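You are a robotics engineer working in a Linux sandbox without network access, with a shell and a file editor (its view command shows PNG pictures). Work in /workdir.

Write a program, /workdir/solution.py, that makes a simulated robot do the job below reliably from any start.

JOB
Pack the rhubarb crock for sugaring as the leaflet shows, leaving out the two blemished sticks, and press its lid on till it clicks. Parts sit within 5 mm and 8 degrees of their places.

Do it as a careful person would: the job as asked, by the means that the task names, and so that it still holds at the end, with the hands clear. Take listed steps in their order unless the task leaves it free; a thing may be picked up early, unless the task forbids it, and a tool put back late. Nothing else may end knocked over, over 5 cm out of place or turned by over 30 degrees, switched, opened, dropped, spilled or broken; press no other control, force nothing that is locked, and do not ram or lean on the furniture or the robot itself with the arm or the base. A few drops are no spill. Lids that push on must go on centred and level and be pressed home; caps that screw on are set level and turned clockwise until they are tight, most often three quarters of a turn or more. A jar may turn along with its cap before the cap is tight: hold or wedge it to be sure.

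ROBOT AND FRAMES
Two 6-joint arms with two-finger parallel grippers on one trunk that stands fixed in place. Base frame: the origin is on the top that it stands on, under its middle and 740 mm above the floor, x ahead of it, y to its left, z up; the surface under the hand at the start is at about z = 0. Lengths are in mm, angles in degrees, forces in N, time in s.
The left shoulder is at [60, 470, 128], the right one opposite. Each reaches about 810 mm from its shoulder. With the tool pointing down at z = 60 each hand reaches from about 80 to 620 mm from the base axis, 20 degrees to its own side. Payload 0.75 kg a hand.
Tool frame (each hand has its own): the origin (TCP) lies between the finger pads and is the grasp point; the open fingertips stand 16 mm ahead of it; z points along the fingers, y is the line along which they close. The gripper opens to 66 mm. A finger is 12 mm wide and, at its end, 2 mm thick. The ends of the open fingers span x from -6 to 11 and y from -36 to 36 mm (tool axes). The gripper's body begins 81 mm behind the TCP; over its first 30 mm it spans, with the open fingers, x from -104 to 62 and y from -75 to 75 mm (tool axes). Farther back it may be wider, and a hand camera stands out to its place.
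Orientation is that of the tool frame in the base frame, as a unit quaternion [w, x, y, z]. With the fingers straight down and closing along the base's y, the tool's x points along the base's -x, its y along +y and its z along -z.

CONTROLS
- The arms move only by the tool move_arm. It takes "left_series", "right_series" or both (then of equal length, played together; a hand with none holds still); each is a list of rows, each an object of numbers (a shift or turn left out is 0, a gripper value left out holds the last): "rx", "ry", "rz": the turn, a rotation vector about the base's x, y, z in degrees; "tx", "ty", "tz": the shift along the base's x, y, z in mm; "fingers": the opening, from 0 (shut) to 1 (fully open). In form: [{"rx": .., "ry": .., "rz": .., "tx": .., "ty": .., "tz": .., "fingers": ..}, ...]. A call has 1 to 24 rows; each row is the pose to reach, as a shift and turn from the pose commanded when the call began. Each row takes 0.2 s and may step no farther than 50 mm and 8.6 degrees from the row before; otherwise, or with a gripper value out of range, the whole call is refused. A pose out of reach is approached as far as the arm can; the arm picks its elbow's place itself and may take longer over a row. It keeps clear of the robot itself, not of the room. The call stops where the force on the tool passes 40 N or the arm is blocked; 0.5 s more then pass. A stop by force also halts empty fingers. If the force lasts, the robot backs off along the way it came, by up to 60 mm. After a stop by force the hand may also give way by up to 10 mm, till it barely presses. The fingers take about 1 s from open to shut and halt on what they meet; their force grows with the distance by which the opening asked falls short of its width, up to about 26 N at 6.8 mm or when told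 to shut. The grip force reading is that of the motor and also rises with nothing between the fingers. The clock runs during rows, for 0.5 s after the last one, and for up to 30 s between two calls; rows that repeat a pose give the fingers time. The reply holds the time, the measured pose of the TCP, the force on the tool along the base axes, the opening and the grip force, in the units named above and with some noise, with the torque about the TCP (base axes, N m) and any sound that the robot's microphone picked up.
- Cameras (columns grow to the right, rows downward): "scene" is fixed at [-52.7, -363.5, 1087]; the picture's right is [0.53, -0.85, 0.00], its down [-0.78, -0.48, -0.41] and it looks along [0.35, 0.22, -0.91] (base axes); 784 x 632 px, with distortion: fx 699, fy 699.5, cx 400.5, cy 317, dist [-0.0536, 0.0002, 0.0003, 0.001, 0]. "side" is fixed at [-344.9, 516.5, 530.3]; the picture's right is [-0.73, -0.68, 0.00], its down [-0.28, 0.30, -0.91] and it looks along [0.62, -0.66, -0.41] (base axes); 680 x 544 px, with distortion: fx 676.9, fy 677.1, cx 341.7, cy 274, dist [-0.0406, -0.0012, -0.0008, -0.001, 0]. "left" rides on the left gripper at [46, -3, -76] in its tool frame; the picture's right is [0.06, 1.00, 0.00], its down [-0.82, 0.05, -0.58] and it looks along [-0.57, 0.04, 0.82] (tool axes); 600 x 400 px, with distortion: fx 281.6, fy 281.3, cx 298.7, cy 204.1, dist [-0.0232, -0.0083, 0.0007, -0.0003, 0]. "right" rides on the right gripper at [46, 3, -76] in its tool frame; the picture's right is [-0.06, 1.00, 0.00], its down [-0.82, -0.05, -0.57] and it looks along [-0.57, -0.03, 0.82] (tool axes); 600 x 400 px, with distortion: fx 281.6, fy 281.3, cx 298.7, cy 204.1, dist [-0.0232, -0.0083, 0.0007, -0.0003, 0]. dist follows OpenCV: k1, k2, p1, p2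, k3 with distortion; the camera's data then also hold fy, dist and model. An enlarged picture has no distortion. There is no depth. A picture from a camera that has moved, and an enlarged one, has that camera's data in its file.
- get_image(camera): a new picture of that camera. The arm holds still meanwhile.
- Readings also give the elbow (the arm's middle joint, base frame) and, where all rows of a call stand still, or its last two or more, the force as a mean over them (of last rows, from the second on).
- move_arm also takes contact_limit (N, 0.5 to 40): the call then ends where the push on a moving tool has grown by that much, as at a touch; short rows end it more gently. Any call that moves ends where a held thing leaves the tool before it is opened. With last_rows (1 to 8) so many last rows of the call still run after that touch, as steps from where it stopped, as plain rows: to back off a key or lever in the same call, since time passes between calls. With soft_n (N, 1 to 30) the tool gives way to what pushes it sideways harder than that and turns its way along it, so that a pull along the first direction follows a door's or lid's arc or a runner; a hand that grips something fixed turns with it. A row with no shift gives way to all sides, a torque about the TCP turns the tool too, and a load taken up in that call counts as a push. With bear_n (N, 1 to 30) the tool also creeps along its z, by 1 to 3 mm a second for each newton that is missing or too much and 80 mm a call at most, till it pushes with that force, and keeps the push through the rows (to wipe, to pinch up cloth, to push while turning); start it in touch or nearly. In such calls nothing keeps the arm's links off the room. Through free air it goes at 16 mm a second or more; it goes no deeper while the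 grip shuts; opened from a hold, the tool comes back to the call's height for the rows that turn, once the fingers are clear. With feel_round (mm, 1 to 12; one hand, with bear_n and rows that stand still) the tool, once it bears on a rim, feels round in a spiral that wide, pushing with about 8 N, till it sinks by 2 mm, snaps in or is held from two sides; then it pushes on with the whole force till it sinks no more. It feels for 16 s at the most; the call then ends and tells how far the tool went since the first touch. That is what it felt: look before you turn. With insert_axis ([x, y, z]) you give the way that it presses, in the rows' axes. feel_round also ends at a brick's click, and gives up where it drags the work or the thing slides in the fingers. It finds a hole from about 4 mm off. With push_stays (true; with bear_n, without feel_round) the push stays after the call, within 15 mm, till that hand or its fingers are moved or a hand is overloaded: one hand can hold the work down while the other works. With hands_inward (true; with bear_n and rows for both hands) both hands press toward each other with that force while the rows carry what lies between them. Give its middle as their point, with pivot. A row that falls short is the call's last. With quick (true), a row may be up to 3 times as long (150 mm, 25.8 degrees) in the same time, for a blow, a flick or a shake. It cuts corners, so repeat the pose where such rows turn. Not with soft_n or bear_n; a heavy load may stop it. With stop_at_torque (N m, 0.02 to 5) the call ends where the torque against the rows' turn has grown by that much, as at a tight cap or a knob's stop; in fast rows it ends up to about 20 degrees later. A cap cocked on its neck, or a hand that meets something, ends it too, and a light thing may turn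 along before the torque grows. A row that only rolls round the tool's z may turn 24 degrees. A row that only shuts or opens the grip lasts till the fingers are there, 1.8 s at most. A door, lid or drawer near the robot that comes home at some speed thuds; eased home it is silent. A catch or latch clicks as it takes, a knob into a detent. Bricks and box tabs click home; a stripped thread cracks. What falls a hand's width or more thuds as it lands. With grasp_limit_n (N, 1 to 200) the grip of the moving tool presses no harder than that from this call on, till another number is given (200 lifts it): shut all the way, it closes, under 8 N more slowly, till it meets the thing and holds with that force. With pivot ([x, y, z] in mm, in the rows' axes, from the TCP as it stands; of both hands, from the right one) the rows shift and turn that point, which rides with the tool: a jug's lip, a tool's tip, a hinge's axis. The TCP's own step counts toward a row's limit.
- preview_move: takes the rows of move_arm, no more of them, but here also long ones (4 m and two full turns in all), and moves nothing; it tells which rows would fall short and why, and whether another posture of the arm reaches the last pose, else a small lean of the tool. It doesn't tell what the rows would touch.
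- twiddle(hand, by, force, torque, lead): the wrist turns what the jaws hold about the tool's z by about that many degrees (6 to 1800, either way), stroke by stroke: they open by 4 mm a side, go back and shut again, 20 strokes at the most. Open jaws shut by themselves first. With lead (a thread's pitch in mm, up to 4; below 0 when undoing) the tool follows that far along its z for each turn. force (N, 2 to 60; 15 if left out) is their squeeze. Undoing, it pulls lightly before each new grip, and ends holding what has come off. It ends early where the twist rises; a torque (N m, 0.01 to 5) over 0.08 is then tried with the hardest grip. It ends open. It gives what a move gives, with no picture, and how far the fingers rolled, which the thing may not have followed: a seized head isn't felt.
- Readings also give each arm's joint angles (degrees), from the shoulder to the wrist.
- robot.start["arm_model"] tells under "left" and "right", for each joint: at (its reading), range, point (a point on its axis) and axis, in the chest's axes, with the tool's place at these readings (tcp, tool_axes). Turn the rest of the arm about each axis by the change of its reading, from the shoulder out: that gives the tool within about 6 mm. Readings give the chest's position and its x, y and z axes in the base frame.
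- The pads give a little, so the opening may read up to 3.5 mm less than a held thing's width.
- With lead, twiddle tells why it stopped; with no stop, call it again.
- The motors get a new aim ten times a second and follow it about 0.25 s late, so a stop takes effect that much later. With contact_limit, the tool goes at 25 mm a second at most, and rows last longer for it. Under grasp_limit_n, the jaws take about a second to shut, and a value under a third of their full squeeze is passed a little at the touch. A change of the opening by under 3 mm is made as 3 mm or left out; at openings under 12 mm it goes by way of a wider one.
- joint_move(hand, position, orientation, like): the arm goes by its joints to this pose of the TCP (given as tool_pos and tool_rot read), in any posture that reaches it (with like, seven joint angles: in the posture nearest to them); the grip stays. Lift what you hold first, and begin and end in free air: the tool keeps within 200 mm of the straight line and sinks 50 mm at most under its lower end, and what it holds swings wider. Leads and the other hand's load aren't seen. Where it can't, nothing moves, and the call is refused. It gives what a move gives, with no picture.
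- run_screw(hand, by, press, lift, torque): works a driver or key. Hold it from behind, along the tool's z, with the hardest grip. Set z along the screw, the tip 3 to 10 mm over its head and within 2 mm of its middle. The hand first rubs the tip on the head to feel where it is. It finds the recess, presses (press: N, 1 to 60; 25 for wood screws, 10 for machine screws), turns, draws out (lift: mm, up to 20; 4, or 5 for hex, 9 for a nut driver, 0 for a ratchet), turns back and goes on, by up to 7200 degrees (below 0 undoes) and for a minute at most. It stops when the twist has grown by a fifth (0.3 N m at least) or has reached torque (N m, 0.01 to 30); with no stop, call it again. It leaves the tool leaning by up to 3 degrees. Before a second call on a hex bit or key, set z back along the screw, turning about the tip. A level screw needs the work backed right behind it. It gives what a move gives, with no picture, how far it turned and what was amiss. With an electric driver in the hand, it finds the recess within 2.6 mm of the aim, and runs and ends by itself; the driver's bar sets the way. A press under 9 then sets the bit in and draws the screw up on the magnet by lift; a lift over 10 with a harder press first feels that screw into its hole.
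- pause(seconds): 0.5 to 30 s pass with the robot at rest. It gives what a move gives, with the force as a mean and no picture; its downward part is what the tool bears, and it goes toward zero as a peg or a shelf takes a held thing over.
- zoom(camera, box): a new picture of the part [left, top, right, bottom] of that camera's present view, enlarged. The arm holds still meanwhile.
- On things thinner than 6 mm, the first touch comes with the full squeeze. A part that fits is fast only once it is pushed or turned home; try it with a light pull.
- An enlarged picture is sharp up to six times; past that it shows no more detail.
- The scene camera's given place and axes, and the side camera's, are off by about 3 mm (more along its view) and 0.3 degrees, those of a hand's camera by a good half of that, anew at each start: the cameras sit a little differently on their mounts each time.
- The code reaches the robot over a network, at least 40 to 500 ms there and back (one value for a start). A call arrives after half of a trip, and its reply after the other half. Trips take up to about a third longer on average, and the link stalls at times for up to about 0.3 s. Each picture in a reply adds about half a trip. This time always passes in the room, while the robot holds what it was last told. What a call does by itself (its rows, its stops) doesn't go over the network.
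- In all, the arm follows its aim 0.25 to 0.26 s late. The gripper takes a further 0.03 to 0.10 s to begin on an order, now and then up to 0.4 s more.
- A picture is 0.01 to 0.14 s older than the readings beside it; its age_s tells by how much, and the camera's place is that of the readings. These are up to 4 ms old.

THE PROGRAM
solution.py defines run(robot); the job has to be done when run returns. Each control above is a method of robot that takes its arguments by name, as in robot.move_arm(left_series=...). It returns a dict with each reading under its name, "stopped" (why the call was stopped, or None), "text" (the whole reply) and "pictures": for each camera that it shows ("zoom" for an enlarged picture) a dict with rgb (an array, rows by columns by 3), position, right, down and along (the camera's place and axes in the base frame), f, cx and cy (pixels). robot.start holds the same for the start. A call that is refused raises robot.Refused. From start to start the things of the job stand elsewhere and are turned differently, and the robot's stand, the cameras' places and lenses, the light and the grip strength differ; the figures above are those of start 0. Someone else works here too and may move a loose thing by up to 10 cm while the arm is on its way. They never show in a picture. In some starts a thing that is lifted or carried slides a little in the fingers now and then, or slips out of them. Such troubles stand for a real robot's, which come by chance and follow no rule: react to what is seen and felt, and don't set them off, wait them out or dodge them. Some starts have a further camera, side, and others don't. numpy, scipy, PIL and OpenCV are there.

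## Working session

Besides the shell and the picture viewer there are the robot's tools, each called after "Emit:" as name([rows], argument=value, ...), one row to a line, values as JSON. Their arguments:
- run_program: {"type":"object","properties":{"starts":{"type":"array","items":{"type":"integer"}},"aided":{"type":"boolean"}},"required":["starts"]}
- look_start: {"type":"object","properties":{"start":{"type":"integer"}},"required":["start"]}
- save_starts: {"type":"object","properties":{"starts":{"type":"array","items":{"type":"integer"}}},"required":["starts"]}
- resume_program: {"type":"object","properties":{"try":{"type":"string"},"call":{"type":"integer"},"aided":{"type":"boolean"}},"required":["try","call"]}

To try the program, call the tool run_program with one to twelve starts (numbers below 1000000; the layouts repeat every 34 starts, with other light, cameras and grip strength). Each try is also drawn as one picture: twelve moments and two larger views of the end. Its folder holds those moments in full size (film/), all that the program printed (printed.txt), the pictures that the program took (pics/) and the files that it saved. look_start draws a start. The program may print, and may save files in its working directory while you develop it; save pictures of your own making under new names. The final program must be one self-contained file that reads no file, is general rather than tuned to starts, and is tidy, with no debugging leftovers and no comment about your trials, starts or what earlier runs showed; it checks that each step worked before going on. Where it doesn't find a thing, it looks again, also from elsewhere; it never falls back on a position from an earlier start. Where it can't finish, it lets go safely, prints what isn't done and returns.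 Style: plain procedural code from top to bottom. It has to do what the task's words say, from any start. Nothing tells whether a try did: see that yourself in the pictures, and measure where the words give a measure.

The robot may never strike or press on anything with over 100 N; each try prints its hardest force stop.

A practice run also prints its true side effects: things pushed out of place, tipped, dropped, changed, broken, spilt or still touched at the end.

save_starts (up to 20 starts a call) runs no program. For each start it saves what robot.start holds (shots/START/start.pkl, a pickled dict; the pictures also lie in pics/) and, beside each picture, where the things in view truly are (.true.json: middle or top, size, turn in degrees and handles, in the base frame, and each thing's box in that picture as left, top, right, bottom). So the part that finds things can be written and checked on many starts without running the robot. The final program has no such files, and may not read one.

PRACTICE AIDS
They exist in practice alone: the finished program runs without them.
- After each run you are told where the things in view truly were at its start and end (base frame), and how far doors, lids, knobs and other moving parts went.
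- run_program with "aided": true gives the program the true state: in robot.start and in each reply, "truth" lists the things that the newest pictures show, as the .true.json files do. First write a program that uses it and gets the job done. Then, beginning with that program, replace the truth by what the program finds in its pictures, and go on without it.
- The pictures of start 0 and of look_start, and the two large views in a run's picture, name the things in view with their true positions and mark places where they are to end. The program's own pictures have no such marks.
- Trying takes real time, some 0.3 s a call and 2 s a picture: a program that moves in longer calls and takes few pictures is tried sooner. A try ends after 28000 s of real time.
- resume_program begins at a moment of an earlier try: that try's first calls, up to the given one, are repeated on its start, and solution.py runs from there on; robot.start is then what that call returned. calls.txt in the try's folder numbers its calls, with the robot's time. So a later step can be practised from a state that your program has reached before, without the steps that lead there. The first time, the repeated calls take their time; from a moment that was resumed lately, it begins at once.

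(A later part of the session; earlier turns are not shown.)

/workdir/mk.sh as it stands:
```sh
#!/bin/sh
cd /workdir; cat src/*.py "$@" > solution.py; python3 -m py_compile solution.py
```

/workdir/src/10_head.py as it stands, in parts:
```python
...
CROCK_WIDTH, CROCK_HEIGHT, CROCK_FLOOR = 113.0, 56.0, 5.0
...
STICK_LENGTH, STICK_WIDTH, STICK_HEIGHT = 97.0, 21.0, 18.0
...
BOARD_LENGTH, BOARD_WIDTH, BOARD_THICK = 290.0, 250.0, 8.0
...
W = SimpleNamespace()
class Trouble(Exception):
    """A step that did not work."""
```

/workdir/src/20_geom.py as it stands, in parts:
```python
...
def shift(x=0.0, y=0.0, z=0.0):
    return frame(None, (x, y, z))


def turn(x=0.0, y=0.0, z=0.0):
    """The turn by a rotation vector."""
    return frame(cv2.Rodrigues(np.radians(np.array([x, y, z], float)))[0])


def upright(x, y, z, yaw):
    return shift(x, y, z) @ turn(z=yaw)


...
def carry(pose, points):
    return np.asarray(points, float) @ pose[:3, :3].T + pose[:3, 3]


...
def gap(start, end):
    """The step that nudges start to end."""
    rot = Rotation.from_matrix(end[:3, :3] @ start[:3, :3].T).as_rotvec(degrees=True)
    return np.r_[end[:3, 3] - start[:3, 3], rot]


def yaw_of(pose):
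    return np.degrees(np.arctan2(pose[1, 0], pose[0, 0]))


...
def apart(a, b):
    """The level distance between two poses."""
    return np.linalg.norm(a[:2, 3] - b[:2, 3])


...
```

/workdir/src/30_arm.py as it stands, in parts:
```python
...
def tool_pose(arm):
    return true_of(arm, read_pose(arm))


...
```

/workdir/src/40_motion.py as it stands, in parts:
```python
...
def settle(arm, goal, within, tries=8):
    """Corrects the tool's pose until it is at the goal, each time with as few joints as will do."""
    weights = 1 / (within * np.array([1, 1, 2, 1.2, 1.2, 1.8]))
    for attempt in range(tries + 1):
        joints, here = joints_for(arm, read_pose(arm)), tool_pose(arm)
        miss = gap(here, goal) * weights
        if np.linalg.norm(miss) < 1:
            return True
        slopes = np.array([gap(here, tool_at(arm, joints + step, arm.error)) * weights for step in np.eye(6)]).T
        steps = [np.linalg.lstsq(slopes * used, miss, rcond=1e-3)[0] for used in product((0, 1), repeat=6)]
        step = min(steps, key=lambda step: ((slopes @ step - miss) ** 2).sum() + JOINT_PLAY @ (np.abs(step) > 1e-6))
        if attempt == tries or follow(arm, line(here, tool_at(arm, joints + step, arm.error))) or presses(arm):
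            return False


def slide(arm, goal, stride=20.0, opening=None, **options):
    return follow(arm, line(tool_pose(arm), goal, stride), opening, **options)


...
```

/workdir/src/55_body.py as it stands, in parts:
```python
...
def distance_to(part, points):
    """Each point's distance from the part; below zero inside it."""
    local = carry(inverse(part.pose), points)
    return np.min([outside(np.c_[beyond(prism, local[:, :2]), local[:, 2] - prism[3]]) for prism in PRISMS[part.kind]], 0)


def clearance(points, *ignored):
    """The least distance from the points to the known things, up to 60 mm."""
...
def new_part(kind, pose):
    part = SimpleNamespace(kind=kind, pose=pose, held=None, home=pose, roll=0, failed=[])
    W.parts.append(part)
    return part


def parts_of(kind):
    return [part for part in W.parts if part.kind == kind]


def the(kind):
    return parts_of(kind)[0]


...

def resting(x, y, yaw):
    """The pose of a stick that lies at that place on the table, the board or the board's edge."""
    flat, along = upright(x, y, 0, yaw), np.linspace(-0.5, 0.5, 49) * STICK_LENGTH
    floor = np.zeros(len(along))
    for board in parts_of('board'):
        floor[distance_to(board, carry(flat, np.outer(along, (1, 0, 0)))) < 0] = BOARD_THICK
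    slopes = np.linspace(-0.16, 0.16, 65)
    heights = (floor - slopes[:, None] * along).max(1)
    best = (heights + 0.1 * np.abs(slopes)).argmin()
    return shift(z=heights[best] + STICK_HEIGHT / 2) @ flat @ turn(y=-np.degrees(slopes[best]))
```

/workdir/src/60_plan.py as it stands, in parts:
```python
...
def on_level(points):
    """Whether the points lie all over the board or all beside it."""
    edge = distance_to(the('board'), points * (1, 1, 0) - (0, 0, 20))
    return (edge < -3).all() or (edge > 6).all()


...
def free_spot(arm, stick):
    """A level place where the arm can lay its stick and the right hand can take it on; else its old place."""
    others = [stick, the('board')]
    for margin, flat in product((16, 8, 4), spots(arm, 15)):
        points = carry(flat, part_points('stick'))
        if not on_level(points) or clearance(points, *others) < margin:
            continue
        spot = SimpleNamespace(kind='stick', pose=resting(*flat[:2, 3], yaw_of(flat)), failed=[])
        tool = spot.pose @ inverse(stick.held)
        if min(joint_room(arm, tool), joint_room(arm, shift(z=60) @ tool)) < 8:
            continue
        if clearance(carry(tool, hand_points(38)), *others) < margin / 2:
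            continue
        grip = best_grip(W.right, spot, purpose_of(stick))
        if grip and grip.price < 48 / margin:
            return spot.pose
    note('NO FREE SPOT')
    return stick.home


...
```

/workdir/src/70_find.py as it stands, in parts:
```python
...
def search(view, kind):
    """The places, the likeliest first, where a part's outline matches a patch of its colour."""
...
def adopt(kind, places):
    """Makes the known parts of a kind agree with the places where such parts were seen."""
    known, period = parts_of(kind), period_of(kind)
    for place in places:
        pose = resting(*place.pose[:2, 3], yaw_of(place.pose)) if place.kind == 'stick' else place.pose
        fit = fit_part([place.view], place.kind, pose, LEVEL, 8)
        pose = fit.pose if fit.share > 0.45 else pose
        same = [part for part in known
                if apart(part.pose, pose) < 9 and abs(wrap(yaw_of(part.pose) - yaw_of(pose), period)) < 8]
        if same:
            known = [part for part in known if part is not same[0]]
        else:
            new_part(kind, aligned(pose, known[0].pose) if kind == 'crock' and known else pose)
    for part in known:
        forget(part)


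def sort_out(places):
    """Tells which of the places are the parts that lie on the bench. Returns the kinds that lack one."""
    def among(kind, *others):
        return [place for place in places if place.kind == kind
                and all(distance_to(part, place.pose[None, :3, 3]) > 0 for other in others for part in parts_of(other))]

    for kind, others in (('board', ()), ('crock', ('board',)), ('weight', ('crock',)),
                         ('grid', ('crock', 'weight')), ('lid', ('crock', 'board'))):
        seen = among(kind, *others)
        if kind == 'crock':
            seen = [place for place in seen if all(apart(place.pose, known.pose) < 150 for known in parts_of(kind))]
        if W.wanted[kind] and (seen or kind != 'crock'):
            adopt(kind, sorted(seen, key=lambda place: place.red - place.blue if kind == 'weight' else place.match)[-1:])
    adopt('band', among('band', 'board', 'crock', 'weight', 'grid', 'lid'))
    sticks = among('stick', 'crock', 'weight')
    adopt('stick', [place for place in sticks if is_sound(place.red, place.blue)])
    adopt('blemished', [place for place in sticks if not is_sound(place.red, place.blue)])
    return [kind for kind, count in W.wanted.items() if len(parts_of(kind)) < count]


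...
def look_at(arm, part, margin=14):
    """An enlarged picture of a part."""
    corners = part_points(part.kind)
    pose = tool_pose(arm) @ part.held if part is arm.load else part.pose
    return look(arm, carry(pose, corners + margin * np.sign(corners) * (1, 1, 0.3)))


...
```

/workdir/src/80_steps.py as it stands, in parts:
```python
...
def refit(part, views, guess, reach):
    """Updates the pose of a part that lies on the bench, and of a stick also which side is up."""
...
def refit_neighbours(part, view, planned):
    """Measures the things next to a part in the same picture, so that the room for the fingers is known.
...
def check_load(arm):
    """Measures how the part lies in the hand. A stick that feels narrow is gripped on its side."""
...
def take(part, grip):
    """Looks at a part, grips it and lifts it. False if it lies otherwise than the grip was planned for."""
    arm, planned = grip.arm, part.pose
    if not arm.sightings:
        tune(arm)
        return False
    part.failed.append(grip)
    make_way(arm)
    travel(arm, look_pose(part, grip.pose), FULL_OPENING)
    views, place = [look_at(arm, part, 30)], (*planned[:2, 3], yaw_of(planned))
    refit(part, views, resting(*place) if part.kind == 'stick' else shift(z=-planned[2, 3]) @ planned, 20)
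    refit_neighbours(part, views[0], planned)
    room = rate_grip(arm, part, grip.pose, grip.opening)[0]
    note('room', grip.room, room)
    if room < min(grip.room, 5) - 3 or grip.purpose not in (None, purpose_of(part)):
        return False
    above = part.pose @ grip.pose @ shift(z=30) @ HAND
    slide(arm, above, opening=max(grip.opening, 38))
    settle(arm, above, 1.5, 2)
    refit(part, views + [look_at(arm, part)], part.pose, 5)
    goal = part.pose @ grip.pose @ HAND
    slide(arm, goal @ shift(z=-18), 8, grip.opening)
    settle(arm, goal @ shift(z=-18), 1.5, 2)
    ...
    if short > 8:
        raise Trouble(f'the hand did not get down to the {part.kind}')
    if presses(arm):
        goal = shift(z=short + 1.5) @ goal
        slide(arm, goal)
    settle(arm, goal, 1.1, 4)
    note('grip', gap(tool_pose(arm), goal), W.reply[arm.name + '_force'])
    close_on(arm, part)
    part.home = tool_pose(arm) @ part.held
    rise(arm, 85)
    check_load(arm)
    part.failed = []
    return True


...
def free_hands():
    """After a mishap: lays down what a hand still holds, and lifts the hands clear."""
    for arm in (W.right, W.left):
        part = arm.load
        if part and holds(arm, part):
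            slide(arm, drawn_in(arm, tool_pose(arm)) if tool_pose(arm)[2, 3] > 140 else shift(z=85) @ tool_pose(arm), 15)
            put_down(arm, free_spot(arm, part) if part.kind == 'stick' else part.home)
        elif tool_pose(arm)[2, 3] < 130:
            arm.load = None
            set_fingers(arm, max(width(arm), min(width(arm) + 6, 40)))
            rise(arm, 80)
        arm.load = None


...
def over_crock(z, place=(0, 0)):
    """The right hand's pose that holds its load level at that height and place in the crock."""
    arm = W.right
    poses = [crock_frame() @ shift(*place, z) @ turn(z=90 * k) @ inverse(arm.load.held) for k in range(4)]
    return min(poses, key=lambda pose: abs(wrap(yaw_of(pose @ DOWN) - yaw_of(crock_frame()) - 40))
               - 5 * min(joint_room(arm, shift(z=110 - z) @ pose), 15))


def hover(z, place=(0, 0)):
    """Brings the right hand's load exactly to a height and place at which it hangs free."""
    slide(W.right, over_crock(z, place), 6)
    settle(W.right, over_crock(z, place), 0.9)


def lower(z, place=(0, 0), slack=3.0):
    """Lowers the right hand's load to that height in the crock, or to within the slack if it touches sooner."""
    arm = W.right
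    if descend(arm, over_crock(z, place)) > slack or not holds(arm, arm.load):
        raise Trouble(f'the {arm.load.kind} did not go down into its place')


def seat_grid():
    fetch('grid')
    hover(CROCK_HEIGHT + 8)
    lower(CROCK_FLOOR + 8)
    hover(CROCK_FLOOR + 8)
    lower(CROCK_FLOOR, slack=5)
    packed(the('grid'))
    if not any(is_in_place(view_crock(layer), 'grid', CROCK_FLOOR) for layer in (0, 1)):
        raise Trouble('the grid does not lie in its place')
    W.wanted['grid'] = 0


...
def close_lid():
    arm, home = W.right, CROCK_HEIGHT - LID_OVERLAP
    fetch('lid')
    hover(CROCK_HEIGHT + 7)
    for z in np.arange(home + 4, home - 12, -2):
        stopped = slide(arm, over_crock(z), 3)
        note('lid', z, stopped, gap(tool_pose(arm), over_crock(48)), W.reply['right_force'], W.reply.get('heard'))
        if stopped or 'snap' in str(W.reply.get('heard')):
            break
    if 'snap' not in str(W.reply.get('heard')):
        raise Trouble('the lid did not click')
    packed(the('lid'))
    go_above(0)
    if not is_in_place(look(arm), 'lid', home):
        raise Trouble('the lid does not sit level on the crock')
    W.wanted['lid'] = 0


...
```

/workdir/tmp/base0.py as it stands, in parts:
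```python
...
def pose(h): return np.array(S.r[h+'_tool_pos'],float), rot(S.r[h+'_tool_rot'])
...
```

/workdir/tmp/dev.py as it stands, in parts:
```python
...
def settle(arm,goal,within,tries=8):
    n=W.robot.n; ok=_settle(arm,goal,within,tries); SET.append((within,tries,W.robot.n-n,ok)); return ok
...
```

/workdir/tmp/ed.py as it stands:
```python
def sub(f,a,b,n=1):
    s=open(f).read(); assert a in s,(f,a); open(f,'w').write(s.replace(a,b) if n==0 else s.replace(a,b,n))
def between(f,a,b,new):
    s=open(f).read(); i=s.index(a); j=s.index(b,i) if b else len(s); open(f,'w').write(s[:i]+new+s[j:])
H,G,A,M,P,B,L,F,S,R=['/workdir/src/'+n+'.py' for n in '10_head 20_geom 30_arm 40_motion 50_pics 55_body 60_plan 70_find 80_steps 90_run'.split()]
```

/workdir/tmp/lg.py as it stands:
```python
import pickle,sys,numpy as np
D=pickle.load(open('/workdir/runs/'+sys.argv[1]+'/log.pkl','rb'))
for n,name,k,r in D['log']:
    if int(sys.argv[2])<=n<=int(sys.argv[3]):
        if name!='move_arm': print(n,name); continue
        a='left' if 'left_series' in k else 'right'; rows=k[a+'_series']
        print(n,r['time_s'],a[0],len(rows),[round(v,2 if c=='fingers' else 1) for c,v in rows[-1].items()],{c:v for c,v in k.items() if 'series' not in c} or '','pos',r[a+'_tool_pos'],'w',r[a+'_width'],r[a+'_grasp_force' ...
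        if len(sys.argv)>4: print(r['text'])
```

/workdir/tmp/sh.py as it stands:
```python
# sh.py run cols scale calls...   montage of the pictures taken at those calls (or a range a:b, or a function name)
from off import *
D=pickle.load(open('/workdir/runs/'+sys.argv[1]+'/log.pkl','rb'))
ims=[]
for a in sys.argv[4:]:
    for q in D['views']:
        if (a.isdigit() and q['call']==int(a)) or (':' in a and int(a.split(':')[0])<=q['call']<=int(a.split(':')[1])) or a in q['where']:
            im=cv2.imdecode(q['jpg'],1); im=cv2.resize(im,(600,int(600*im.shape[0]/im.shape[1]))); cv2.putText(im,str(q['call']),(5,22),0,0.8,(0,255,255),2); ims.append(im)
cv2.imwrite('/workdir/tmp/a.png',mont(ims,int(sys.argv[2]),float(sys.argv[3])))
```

```bash
cd /workdir/tmp; python3 lg.py 015_start229 537 556 | cut -c1-170;  python3 - <<'E'
import pickle
D=pickle.load(open('/workdir/runs/015_start229/log.pkl','rb'))
for n,name,k,r in D['log']:
    if 536<=n<=556:
        print(n,[(t['centre'],t['yaw'],t['tilt']) for t in r.get('truth',[]) if t['name'] in('crock lid','glass crock')],r.get('heard'),r.get('right_joint angles'))
E
python3 sh.py 015_start220 3 1.0 335:339
```

```text
537 816.0 r 12 [165.8, 150.0, 11.7, -0.6, -0.3, -1.0]  pos [317.5, -154.8, 160.6] w 28.6 33.0 F [-5.7, -8.5, -4.8]  
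538 zoom
539 818.7 r 7 [-0.7, -2.3, -41.2, -0.3, 0.2, 0.2]  pos [320.6, -154.6, 123.3] w 28.6 33.1 F [0.9, 1.7, 3.3]  
540 819.8 r 1 [-4.1, -0.6, -0.1, -0.7, 0.5, 0.4]  pos [319.6, -155.7, 122.0] w 28.6 32.4 F [1.1, 2.0, 1.2]  
541 820.9 r 1 [-0.1, 0.1, 10.8, 1.2, -0.9, 0.0]  pos [318.6, -157.3, 121.4] w 28.6 33.3 F [5.7, 6.0, -3.3]  
542 821.9 r 1 [1.7, 4.8, 5.2, 1.1, -0.2, -0.1]  pos [317.3, -155.2, 123.1] w 28.6 33.0 F [1.0, 0.6, -6.3]  
543 823.0 r 1 [1.9, -0.7, 0.1, -0.2, -0.5, 0.1]  pos [318.9, -153.8, 124.5] w 28.6 33.3 F [2.1, 3.1, -3.9]  
544 824.1 r 1 [-2.6, -4.1, -5.2, -0.9, 0.5, 0.0]  pos [318.6, -156.1, 123.0] w 28.1 32.8 F [7.2, 7.7, -1.1]  
545 825.1 r 1 [0.4, 2.0, 0.1, 0.6, -0.1, -0.1]  pos [318.8, -156.3, 123.1] w 27.8 32.9 F [2.7, 4.0, -1.5]  
546 826.1 r 1 [-0.1, 0.6, 0.0, 0.2, 0.0, -0.0]  pos [318.9, -156.2, 123.3] w 27.8 32.5 F [1.5, 2.0, -3.8]  
547 827.1 r 1 [0.1, 0.5, 0.0, 0.1, -0.0, -0.0]  pos [319.0, -154.0, 123.4] w 27.8 33.2 F [4.3, 4.3, -2.3]  
548 828.7 r 4 [-0.0, -1.8, -20.6, -1.4, 0.8, -0.1]  pos [319.7, -150.8, 119.0] w 27.8 33.5 F [0.7, 3.0, 10.1]  
549 830.3 r 4 [-0.0, -2.6, -5.2, -0.5, 0.3, -0.4]  pos [319.4, -150.3, 117.3] w 28.0 32.9 F [0.6, 2.7, 16.4]  
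550 831.9 r 4 [-0.3, -2.5, -5.3, -0.5, 0.4, -0.3]  pos [319.3, -150.5, 117.3] w 28.0 33.3 F [-0.9, 1.7, 21.1]  
551 833.5 r 4 [-0.3, -2.4, -6.3, -0.6, 0.5, -0.3]  pos [319.7, -150.4, 117.2] w 28.0 33.1 F [2.5, 6.5, 31.3]  
552 835.3 r 5 [-1.0, -2.1, -7.3, -0.5, 0.7, -0.3]  pos [320.3, -150.3, 115.9] w 28.2 32.9 F [4.0, 8.3, 37.3]  
553 837.6 r 5 [-0.3, -2.9, -7.6, -0.9, 0.4, 0.3]  pos [320.3, -150.5, 114.6] w 28.4 32.7 F [-0.6, -1.5, 2.6] stopped in row 5 (right hand): the force on the tool passed i
554 839.6 r 6 [-1.8, -0.5, 92.7, 0.7, -0.7, -0.2]  pos [320.0, -150.8, 196.0] w 28.4 33.2 F [2.1, 1.3, -6.7]  
555 842.5 r 10 [-165.2, -154.7, -99.6, -1.9, 1.9, 1.1]  pos [154.9, -304.8, 112.0] w 28.4 33.2 F [3.8, 5.8, 1.0]  
556 844.0 r 4 [-1.3, -1.0, -49.6, -1.3, 0.8, 0.4]  pos [152.4, -304.7, 66.1] w 28.4 33.1 F [-0.3, -1.3, 8.9]  
536 [([316.0, -157.0, 28.0], -109.0, 0), ([149.0, -308.0, 117.0], 162.0, 1)] None None
537 [([316.0, -157.0, 28.0], -109.0, 0), ([315.0, -156.0, 130.0], 161.0, 1)] None [51.8, 9.2, 0.0, 91.3, -2.2, 78.1, 24.4]
538 [([316.0, -157.0, 28.0], -109.0, 0), ([315.0, -156.0, 130.0], 161.0, 1)] None None
539 [([316.0, -157.0, 28.0], -109.0, 0), ([318.0, -156.0, 93.0], 161.0, 1)] None [51.4, 11.1, 0.0, 96.0, -2.2, 71.2, 24.2]
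540 [([316.0, -157.0, 28.0], -109.0, 0), ([317.0, -158.0, 92.0], 161.0, 1)] None [51.4, 11.1, 0.0, 96.2, -2.2, 71.3, 24.1]
541 [([316.0, -157.0, 28.0], -109.0, 0), ([316.0, -159.0, 91.0], 161.0, 0)] None [51.4, 11.1, 0.0, 96.3, -2.2, 71.7, 23.9]
542 [([316.0, -157.0, 28.0], -109.0, 0), ([314.0, -157.0, 93.0], 161.0, 1)] None [51.6, 11.1, 0.0, 96.0, -1.8, 71.9, 24.0]
543 [([316.0, -157.0, 28.0], -109.0, 0), ([316.0, -155.0, 94.0], 161.0, 1)] None [51.6, 11.0, 0.0, 95.9, -1.9, 71.4, 23.8]
544 [([316.0, -157.0, 28.0], -109.0, 0), ([316.0, -157.0, 88.0], 162.0, 1)] None [51.6, 10.8, 0.0, 96.4, -2.2, 71.2, 23.8]
545 [([316.0, -157.0, 28.0], -109.0, 0), ([316.0, -158.0, 86.0], 162.0, 1)] None [51.6, 10.8, 0.0, 96.4, -2.4, 71.2, 23.9]
546 [([316.0, -157.0, 28.0], -109.0, 0), ([316.0, -157.0, 86.0], 162.0, 1)] None [51.6, 10.8, 0.0, 96.4, -2.4, 71.2, 23.9]
547 [([316.0, -157.0, 28.0], -109.0, 0), ([316.0, -155.0, 87.0], 162.0, 2)] None [51.6, 10.8, 0.0, 96.4, -2.0, 70.8, 23.9]
548 [([316.0, -157.0, 28.0], -109.0, 0), ([317.0, -153.0, 82.0], 162.0, 3)] None [51.8, 11.0, 0.0, 97.0, -2.1, 69.1, 23.9]
549 [([316.0, -157.0, 28.0], -109.0, 0), ([317.0, -153.0, 81.0], 162.0, 3)] None [51.9, 11.1, 0.0, 97.3, -2.2, 68.6, 24.0]
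550 [([316.0, -157.0, 28.0], -109.0, 0), ([317.0, -153.0, 81.0], 162.0, 3)] None [51.9, 10.9, 0.0, 97.5, -2.2, 68.3, 24.0]
551 [([316.0, -157.0, 28.0], -109.0, 0), ([317.0, -153.0, 81.0], 162.0, 4)] None [51.9, 10.9, 0.0, 97.6, -2.2, 68.1, 24.1]
552 [([316.0, -157.0, 28.0], -109.0, 0), ([317.0, -153.0, 81.0], 162.0, 4)] None [51.8, 10.9, 0.0, 97.9, -2.1, 67.6, 24.3]
553 [([316.0, -157.0, 28.0], -109.0, 0), ([317.0, -153.0, 81.0], 162.0, 4)] None [51.8, 10.9, 0.0, 98.1, -2.1, 67.2, 24.3]
554 [([316.0, -157.0, 28.0], -109.0, 0), ([316.0, -154.0, 162.0], 162.0, 4)] None [51.9, 7.9, 0.0, 86.3, -2.1, 82.4, 24.0]
555 [([316.0, -157.0, 28.0], -109.0, 0), ([149.0, -308.0, 78.0], 163.0, 5)] None [62.4, -29.7, 0.0, 140.5, -2.3, 67.2, 34.1]
556 [([316.0, -157.0, 28.0], -109.0, 0), ([148.0, -307.0, 32.0], 163.0, 3)] None [62.8, -24.3, 0.0, 146.6, -2.4, 56.4, 34.6]
```

View /workdir/tmp/a.png

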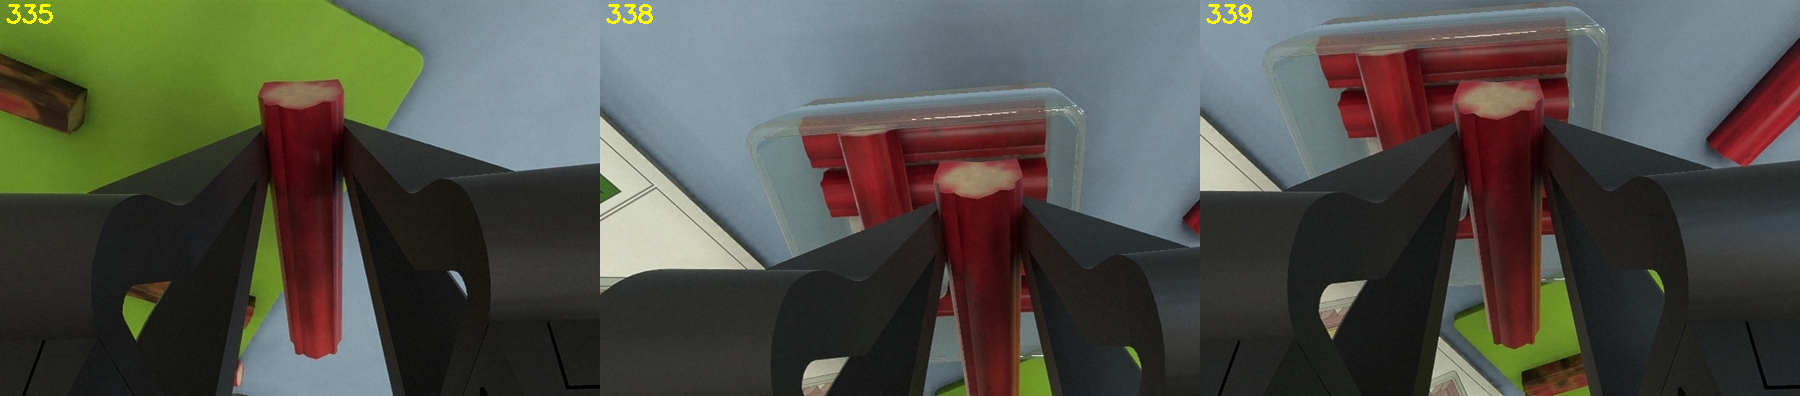

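```bash
cd /workdir/tmp; python3 - <<'E'
import pickle,glob,collections,re,numpy as np
C=collections.defaultdict(list)
for d in glob.glob('/workdir/runs/015*'):
    for w,t,n,ok in pickle.load(open(d+'/log.pkl','rb'))['settles']: C[w,t].append((n,ok))
for k,v in sorted(C.items()): print(k,len(v),'ok %.2f'%np.mean([o for n,o in v]),np.bincount([n for n,o in v]))
for key in ('grip','release','pushed','descend'):
  for r in ('014','015'):
    G=[]
    for f in glob.glob(f'/workdir/runs/{r}*/dev.txt'):
        for l in open(f):
            w=l.split()
            if len(w)>1 and w[1]==key:
                try: G.append([float(x) for x in re.search(r'\[(.*?)\]',l).group(1).split()])
                except: pass
    G=np.array(G); print(key,r,len(G),'xy',np.percentile(np.hypot(G[:,0],G[:,1]),(50,90,99,100)).round(1),'z',np.percentile(G[:,2],(1,50,99)).round(1))
E
```

```text
(0.9, 8) 47 ok 0.98 [17  6  5 10  1  4  3  0  1]
(1.0, 3) 143 ok 0.83 [ 0 90 23 30]
(1.0, 4) 144 ok 0.94 [ 8 86 20 15 15]
(1.1, 4) 367 ok 0.96 [219  97  18  14  19]
(1.2, 2) 48 ok 0.96 [39  2  7]
(1.2, 3) 24 ok 1.00 [ 7 14  2  1]
(1.2, 4) 25 ok 0.88 [ 1 14  3  4  3]
(1.5, 2) 641 ok 0.95 [351 186 104]
(1.5, 3) 1 ok 1.00 [1]
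grip 014 169 xy [0.6 1.  1.5 2.2] z [-2.1  0.   1.8]
grip 015 272 xy [0.6 0.9 1.2 1.3] z [-1.6  0.1  1.5]
release 014 80 xy [0.5 0.9 1.2 1.7] z [-1.8 -0.   1.4]
release 015 95 xy [0.5 0.9 1.9 2.1] z [-1.6 -0.2  1.8]
pushed 014 40 xy [0.6 0.8 1.2 1.5] z [-1.1 -0.4  1. ]
pushed 015 48 xy [0.6 0.9 1.5 1.7] z [-1.3 -0.2  1.4]
descend 014 384 xy [0.8 1.5 3.  7.2] z [-24.   -0.    2.1]
descend 015 437 xy [0.6 1.2 1.8 2.3] z [-2.6  0.   1.5]
```

```bash
cd /workdir/tmp && python3 - <<'E'
exec(open('/workdir/tmp/ed.py').read())
sub(M,"        if np.linalg.norm(miss) < 1:","        if np.linalg.norm(miss) < 1 + 0.06 * attempt:")
# resting pose for the room check
sub(B,"def resting(x, y, yaw):",'''def lying(kind, pose):
    """The pose in which a part lies on the bench, below the given one."""
    place = (*pose[:2, 3], yaw_of(pose))
    return resting(*place) if kind == 'stick' else upright(place[0], place[1], 0, place[2])


def resting(x, y, yaw):''')
between(B,"def lying(",None,'''def resting(kind, pose):
    """The pose in which a part comes to lie below the given one. A stick may lie on the board or its edge."""
    flat = upright(*pose[:2, 3], 0, yaw_of(pose))
    if kind != 'stick':
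        return flat
    along = np.linspace(-0.5, 0.5, 49) * STICK_LENGTH
    floor = BOARD_THICK * (distance_to(the('board'), carry(flat, np.outer(along, (1, 0, 0)))) < 0)
    slopes = np.linspace(-0.16, 0.16, 65)
    heights = (floor - slopes[:, None] * along).max(1)
    best = (heights + 0.1 * np.abs(slopes)).argmin()
    return shift(z=heights[best] + STICK_HEIGHT / 2) @ flat @ turn(y=-np.degrees(slopes[best]))


''')
sub(L,"pose=resting(*flat[:2, 3], yaw_of(flat))","pose=resting('stick', flat)")
sub(F,"        pose = resting(*place.pose[:2, 3], yaw_of(place.pose)) if place.kind == 'stick' else place.pose\n","        pose = resting(place.kind, place.pose)\n")
sub(F,"""            adopt(kind, sorted(seen, key=lambda place: place.red - place.blue if kind == 'weight' else place.match)[-1:])
""","""            adopt(kind, sorted(seen, key=lambda place: place.red - place.blue if kind == 'weight' else place.match)[-1:])
        if not parts_of('board'):
            return ['board']
""")
sub(S,"""    views, place = [look_at(arm, part, 30)], (*planned[:2, 3], yaw_of(planned))
    refit(part, views, resting(*place) if part.kind == 'stick' else shift(z=-planned[2, 3]) @ planned, 20)
    refit_neighbours(part, views[0], planned)
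""","""    views = [look_at(arm, part, 30)]
    refit(part, views, resting(part.kind, planned), 20)
    refit_neighbours(part, views[0], planned)
    part.pose = resting(part.kind, part.pose)
""")
sub(S,"if room < min(grip.room, 5) - 3 or","if room < min(grip.room, 5) - 2 - len(part.failed) or")
sub(S,"    part.home = tool_pose(arm) @ part.held\n","    part.homes.append(tool_pose(arm) @ part.held)\n")
sub(S,"else part.home)","else part.homes[-1])")
sub(B,"home=pose, ","homes=[], ")
sub(L,"    return stick.home\n","    return stick.homes[-1]\n")
sub(L,"        if not on_level(points) or clearance(points, *others) < margin:","        if not on_level(points) or clearance(points, *others) < margin or any(apart(flat, home) < 30 for home in stick.homes):")
sub(L,'''"""A level place where the arm can lay its stick and the right hand can take it on; else its old place."""''','''"""A new, level place where the arm can lay its stick and the right hand can take it on; else its old place."""''')
between(S,"def hover(","def lower(",'''def hover(z, place=(0, 0)):
    """Brings the right hand's load exactly to a height and place above the crock, and anew if it slides meanwhile."""
    arm = W.right
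    for _ in range(4):
        held = arm.load.held
        slide(arm, over_crock(z, place), 6)
        settle(arm, over_crock(z, place), 0.9)
        check_load(arm)
        if np.abs(gap(held, arm.load.held)).max() < 1.6 and apart(tool_pose(arm), over_crock(z, place)) < 2:
            return
    raise Trouble(f'the {arm.load.kind} could not be brought over its place')


''')
sub(S,"    hover(CROCK_FLOOR + 8)\n","    settle(W.right, over_crock(CROCK_FLOOR + 8), 0.9)\n")
sub(S,"""    for z in np.arange(home + 4, home - 12, -2):
""","""    lower(home + 2)
    for z in np.arange(home, home - 12, -2):
""")
E
cd .. && ./mk.sh tmp/dev.py && grep -n "\.home\b\|resting(" src/*.py | cut -c1-150;  grep -h " load \(grid\|weight\|lid\)" runs/015*/dev.txt | cut -c1-70 | awk 'NR%2==0' | head -40
```

```text
src/55_body.py:98:def resting(kind, pose):
src/60_plan.py:143:        spot = SimpleNamespace(kind='stick', pose=resting('stick', flat), failed=[])
src/70_find.py:91:        pose = resting(place.kind, place.pose)
src/80_steps.py:100:    refit(part, views, resting(part.kind, planned), 20)
src/80_steps.py:102:    part.pose = resting(part.kind, part.pose)
35 load grid 0.94 [-0.1 -0.6 -0.7 -0.1  0.   0.1] 0 8.9
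555 load weight 0.96 [ 0.4 -0.   0.4 -0.   0.7 -0. ] 0 27.0
606 load lid 0.99 [ 0.1  0.5 -0.1 -0.1 -0.2 -0. ] 0 28.5
33 load grid 0.92 [-0.   0.4  0.1  0.1  0.3  0. ] 0 8.8
562 load weight 0.97 [ 0.4  0.2 -0.1  0.4 -0.2  0.1] 0 26.9
597 load lid 0.76 [ 0.3  0.2  0.3 -0.  -0.4 -0.1] 0 28.3
36 load grid 0.91 [ 1.3  0.9  0.   0.2 -0.3 -0.1] 0 8.7
521 load weight 0.95 [-0.3  0.   0.7 -0.   0.9 -0.1] 0 26.7
556 load lid 0.95 [ 0.2 -0.2 -0.4 -0.2 -0.1 -0.2] 0 28.4
34 load grid 0.96 [ 0.2 -0.2  0.1  0.   0.2  0.1] 0 8.8
528 load weight 0.84 [ 0.3 -0.   0.7  0.7  0.7  0.1] 0 26.8
564 load lid 0.89 [-0.9 -0.1 -7.9 -0.3  0.   0. ] 0 28.1
32 load grid 0.97 [ 0.4 -0.2 -0.2 -0.3  0.1  0.1] 0 8.6
511 load weight 0.97 [-0.6 -0.3 -0.1 -0.   0.4 -0. ] 0 27.0
541 load lid 0.95 [-0.1 -0.3 -0.3 -0.1  0.1 -0.1] 0 28.4
32 load grid 0.91 [-0.2  0.2 -0.4 -0.   0.2  0.1] 0 8.7
33 load grid 0.93 [-0.2  0.   0.1 -0.   0.   0.1] 0 8.9
1341 load weight 0.95 [ 0.3  0.5  0.3 -0.9  0.6 -0.1] 0 27.2
1375 load lid 0.99 [ 0.5  1.5 -0.   0.2 -0.   0.2] 0 28.7
33 load grid 0.94 [ 0.1 -0.  -0.1  0.   0.1  0.1] 0 8.8
453 load weight 0.97 [ 0.6 -0.2  0.2  0.8  0.2 -0.1] 0 26.5
493 load lid 0.88 [ 0.7  0.8 -0.8  0.1 -0.2  0.1] 0 28.6
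33 load grid 0.93 [-0.3  0.  -0.  -0.1  0.2  0.1] 0 8.9
599 load weight 0.99 [ 0.1  0.3  0.2  0.3  0.9 -0.2] 0 27.1
629 load lid 0.94 [ 0.1 -0.4  0.1  0.  -0.1 -0.1] 0 28.4
32 load grid 0.95 [-0.6  0.4 -0.3 -0.1  0.3 -0.2] 0 8.8
506 load weight 0.94 [-0.5 -0.  -1.  -0.6 -0.1  0.1] 0 26.9
538 load lid 0.85 [-0.2  0.6 -0.4  0.   0.1  0. ] 0 28.6
580 load lid 0.89 [-0.1 -0.3 -0.6 -0.2 -0.   0. ] 0 28.6
32 load grid 0.99 [-0.2  0.2 -0.7 -0.   0.2  0. ] 0 8.9
568 load weight 0.95 [ 0.6  0.3  0.2  0.  -0.  -0. ] 0 26.9
597 load lid 0.95 [-0.8  0.2 -0.1 -0.2  0.1  0. ] 0 28.5
33 load grid 0.92 [-0.3  0.2  0.1 -0.   0.4 -0.1] 0 8.7
636 load weight 0.96 [ 1.3  1.1  1.6 -3.3  2.2  0.4] 0 27.0
671 load lid 0.9 [ 1.   0.7 -6.5 -0.  -0.1 -0. ] 0 27.3
```

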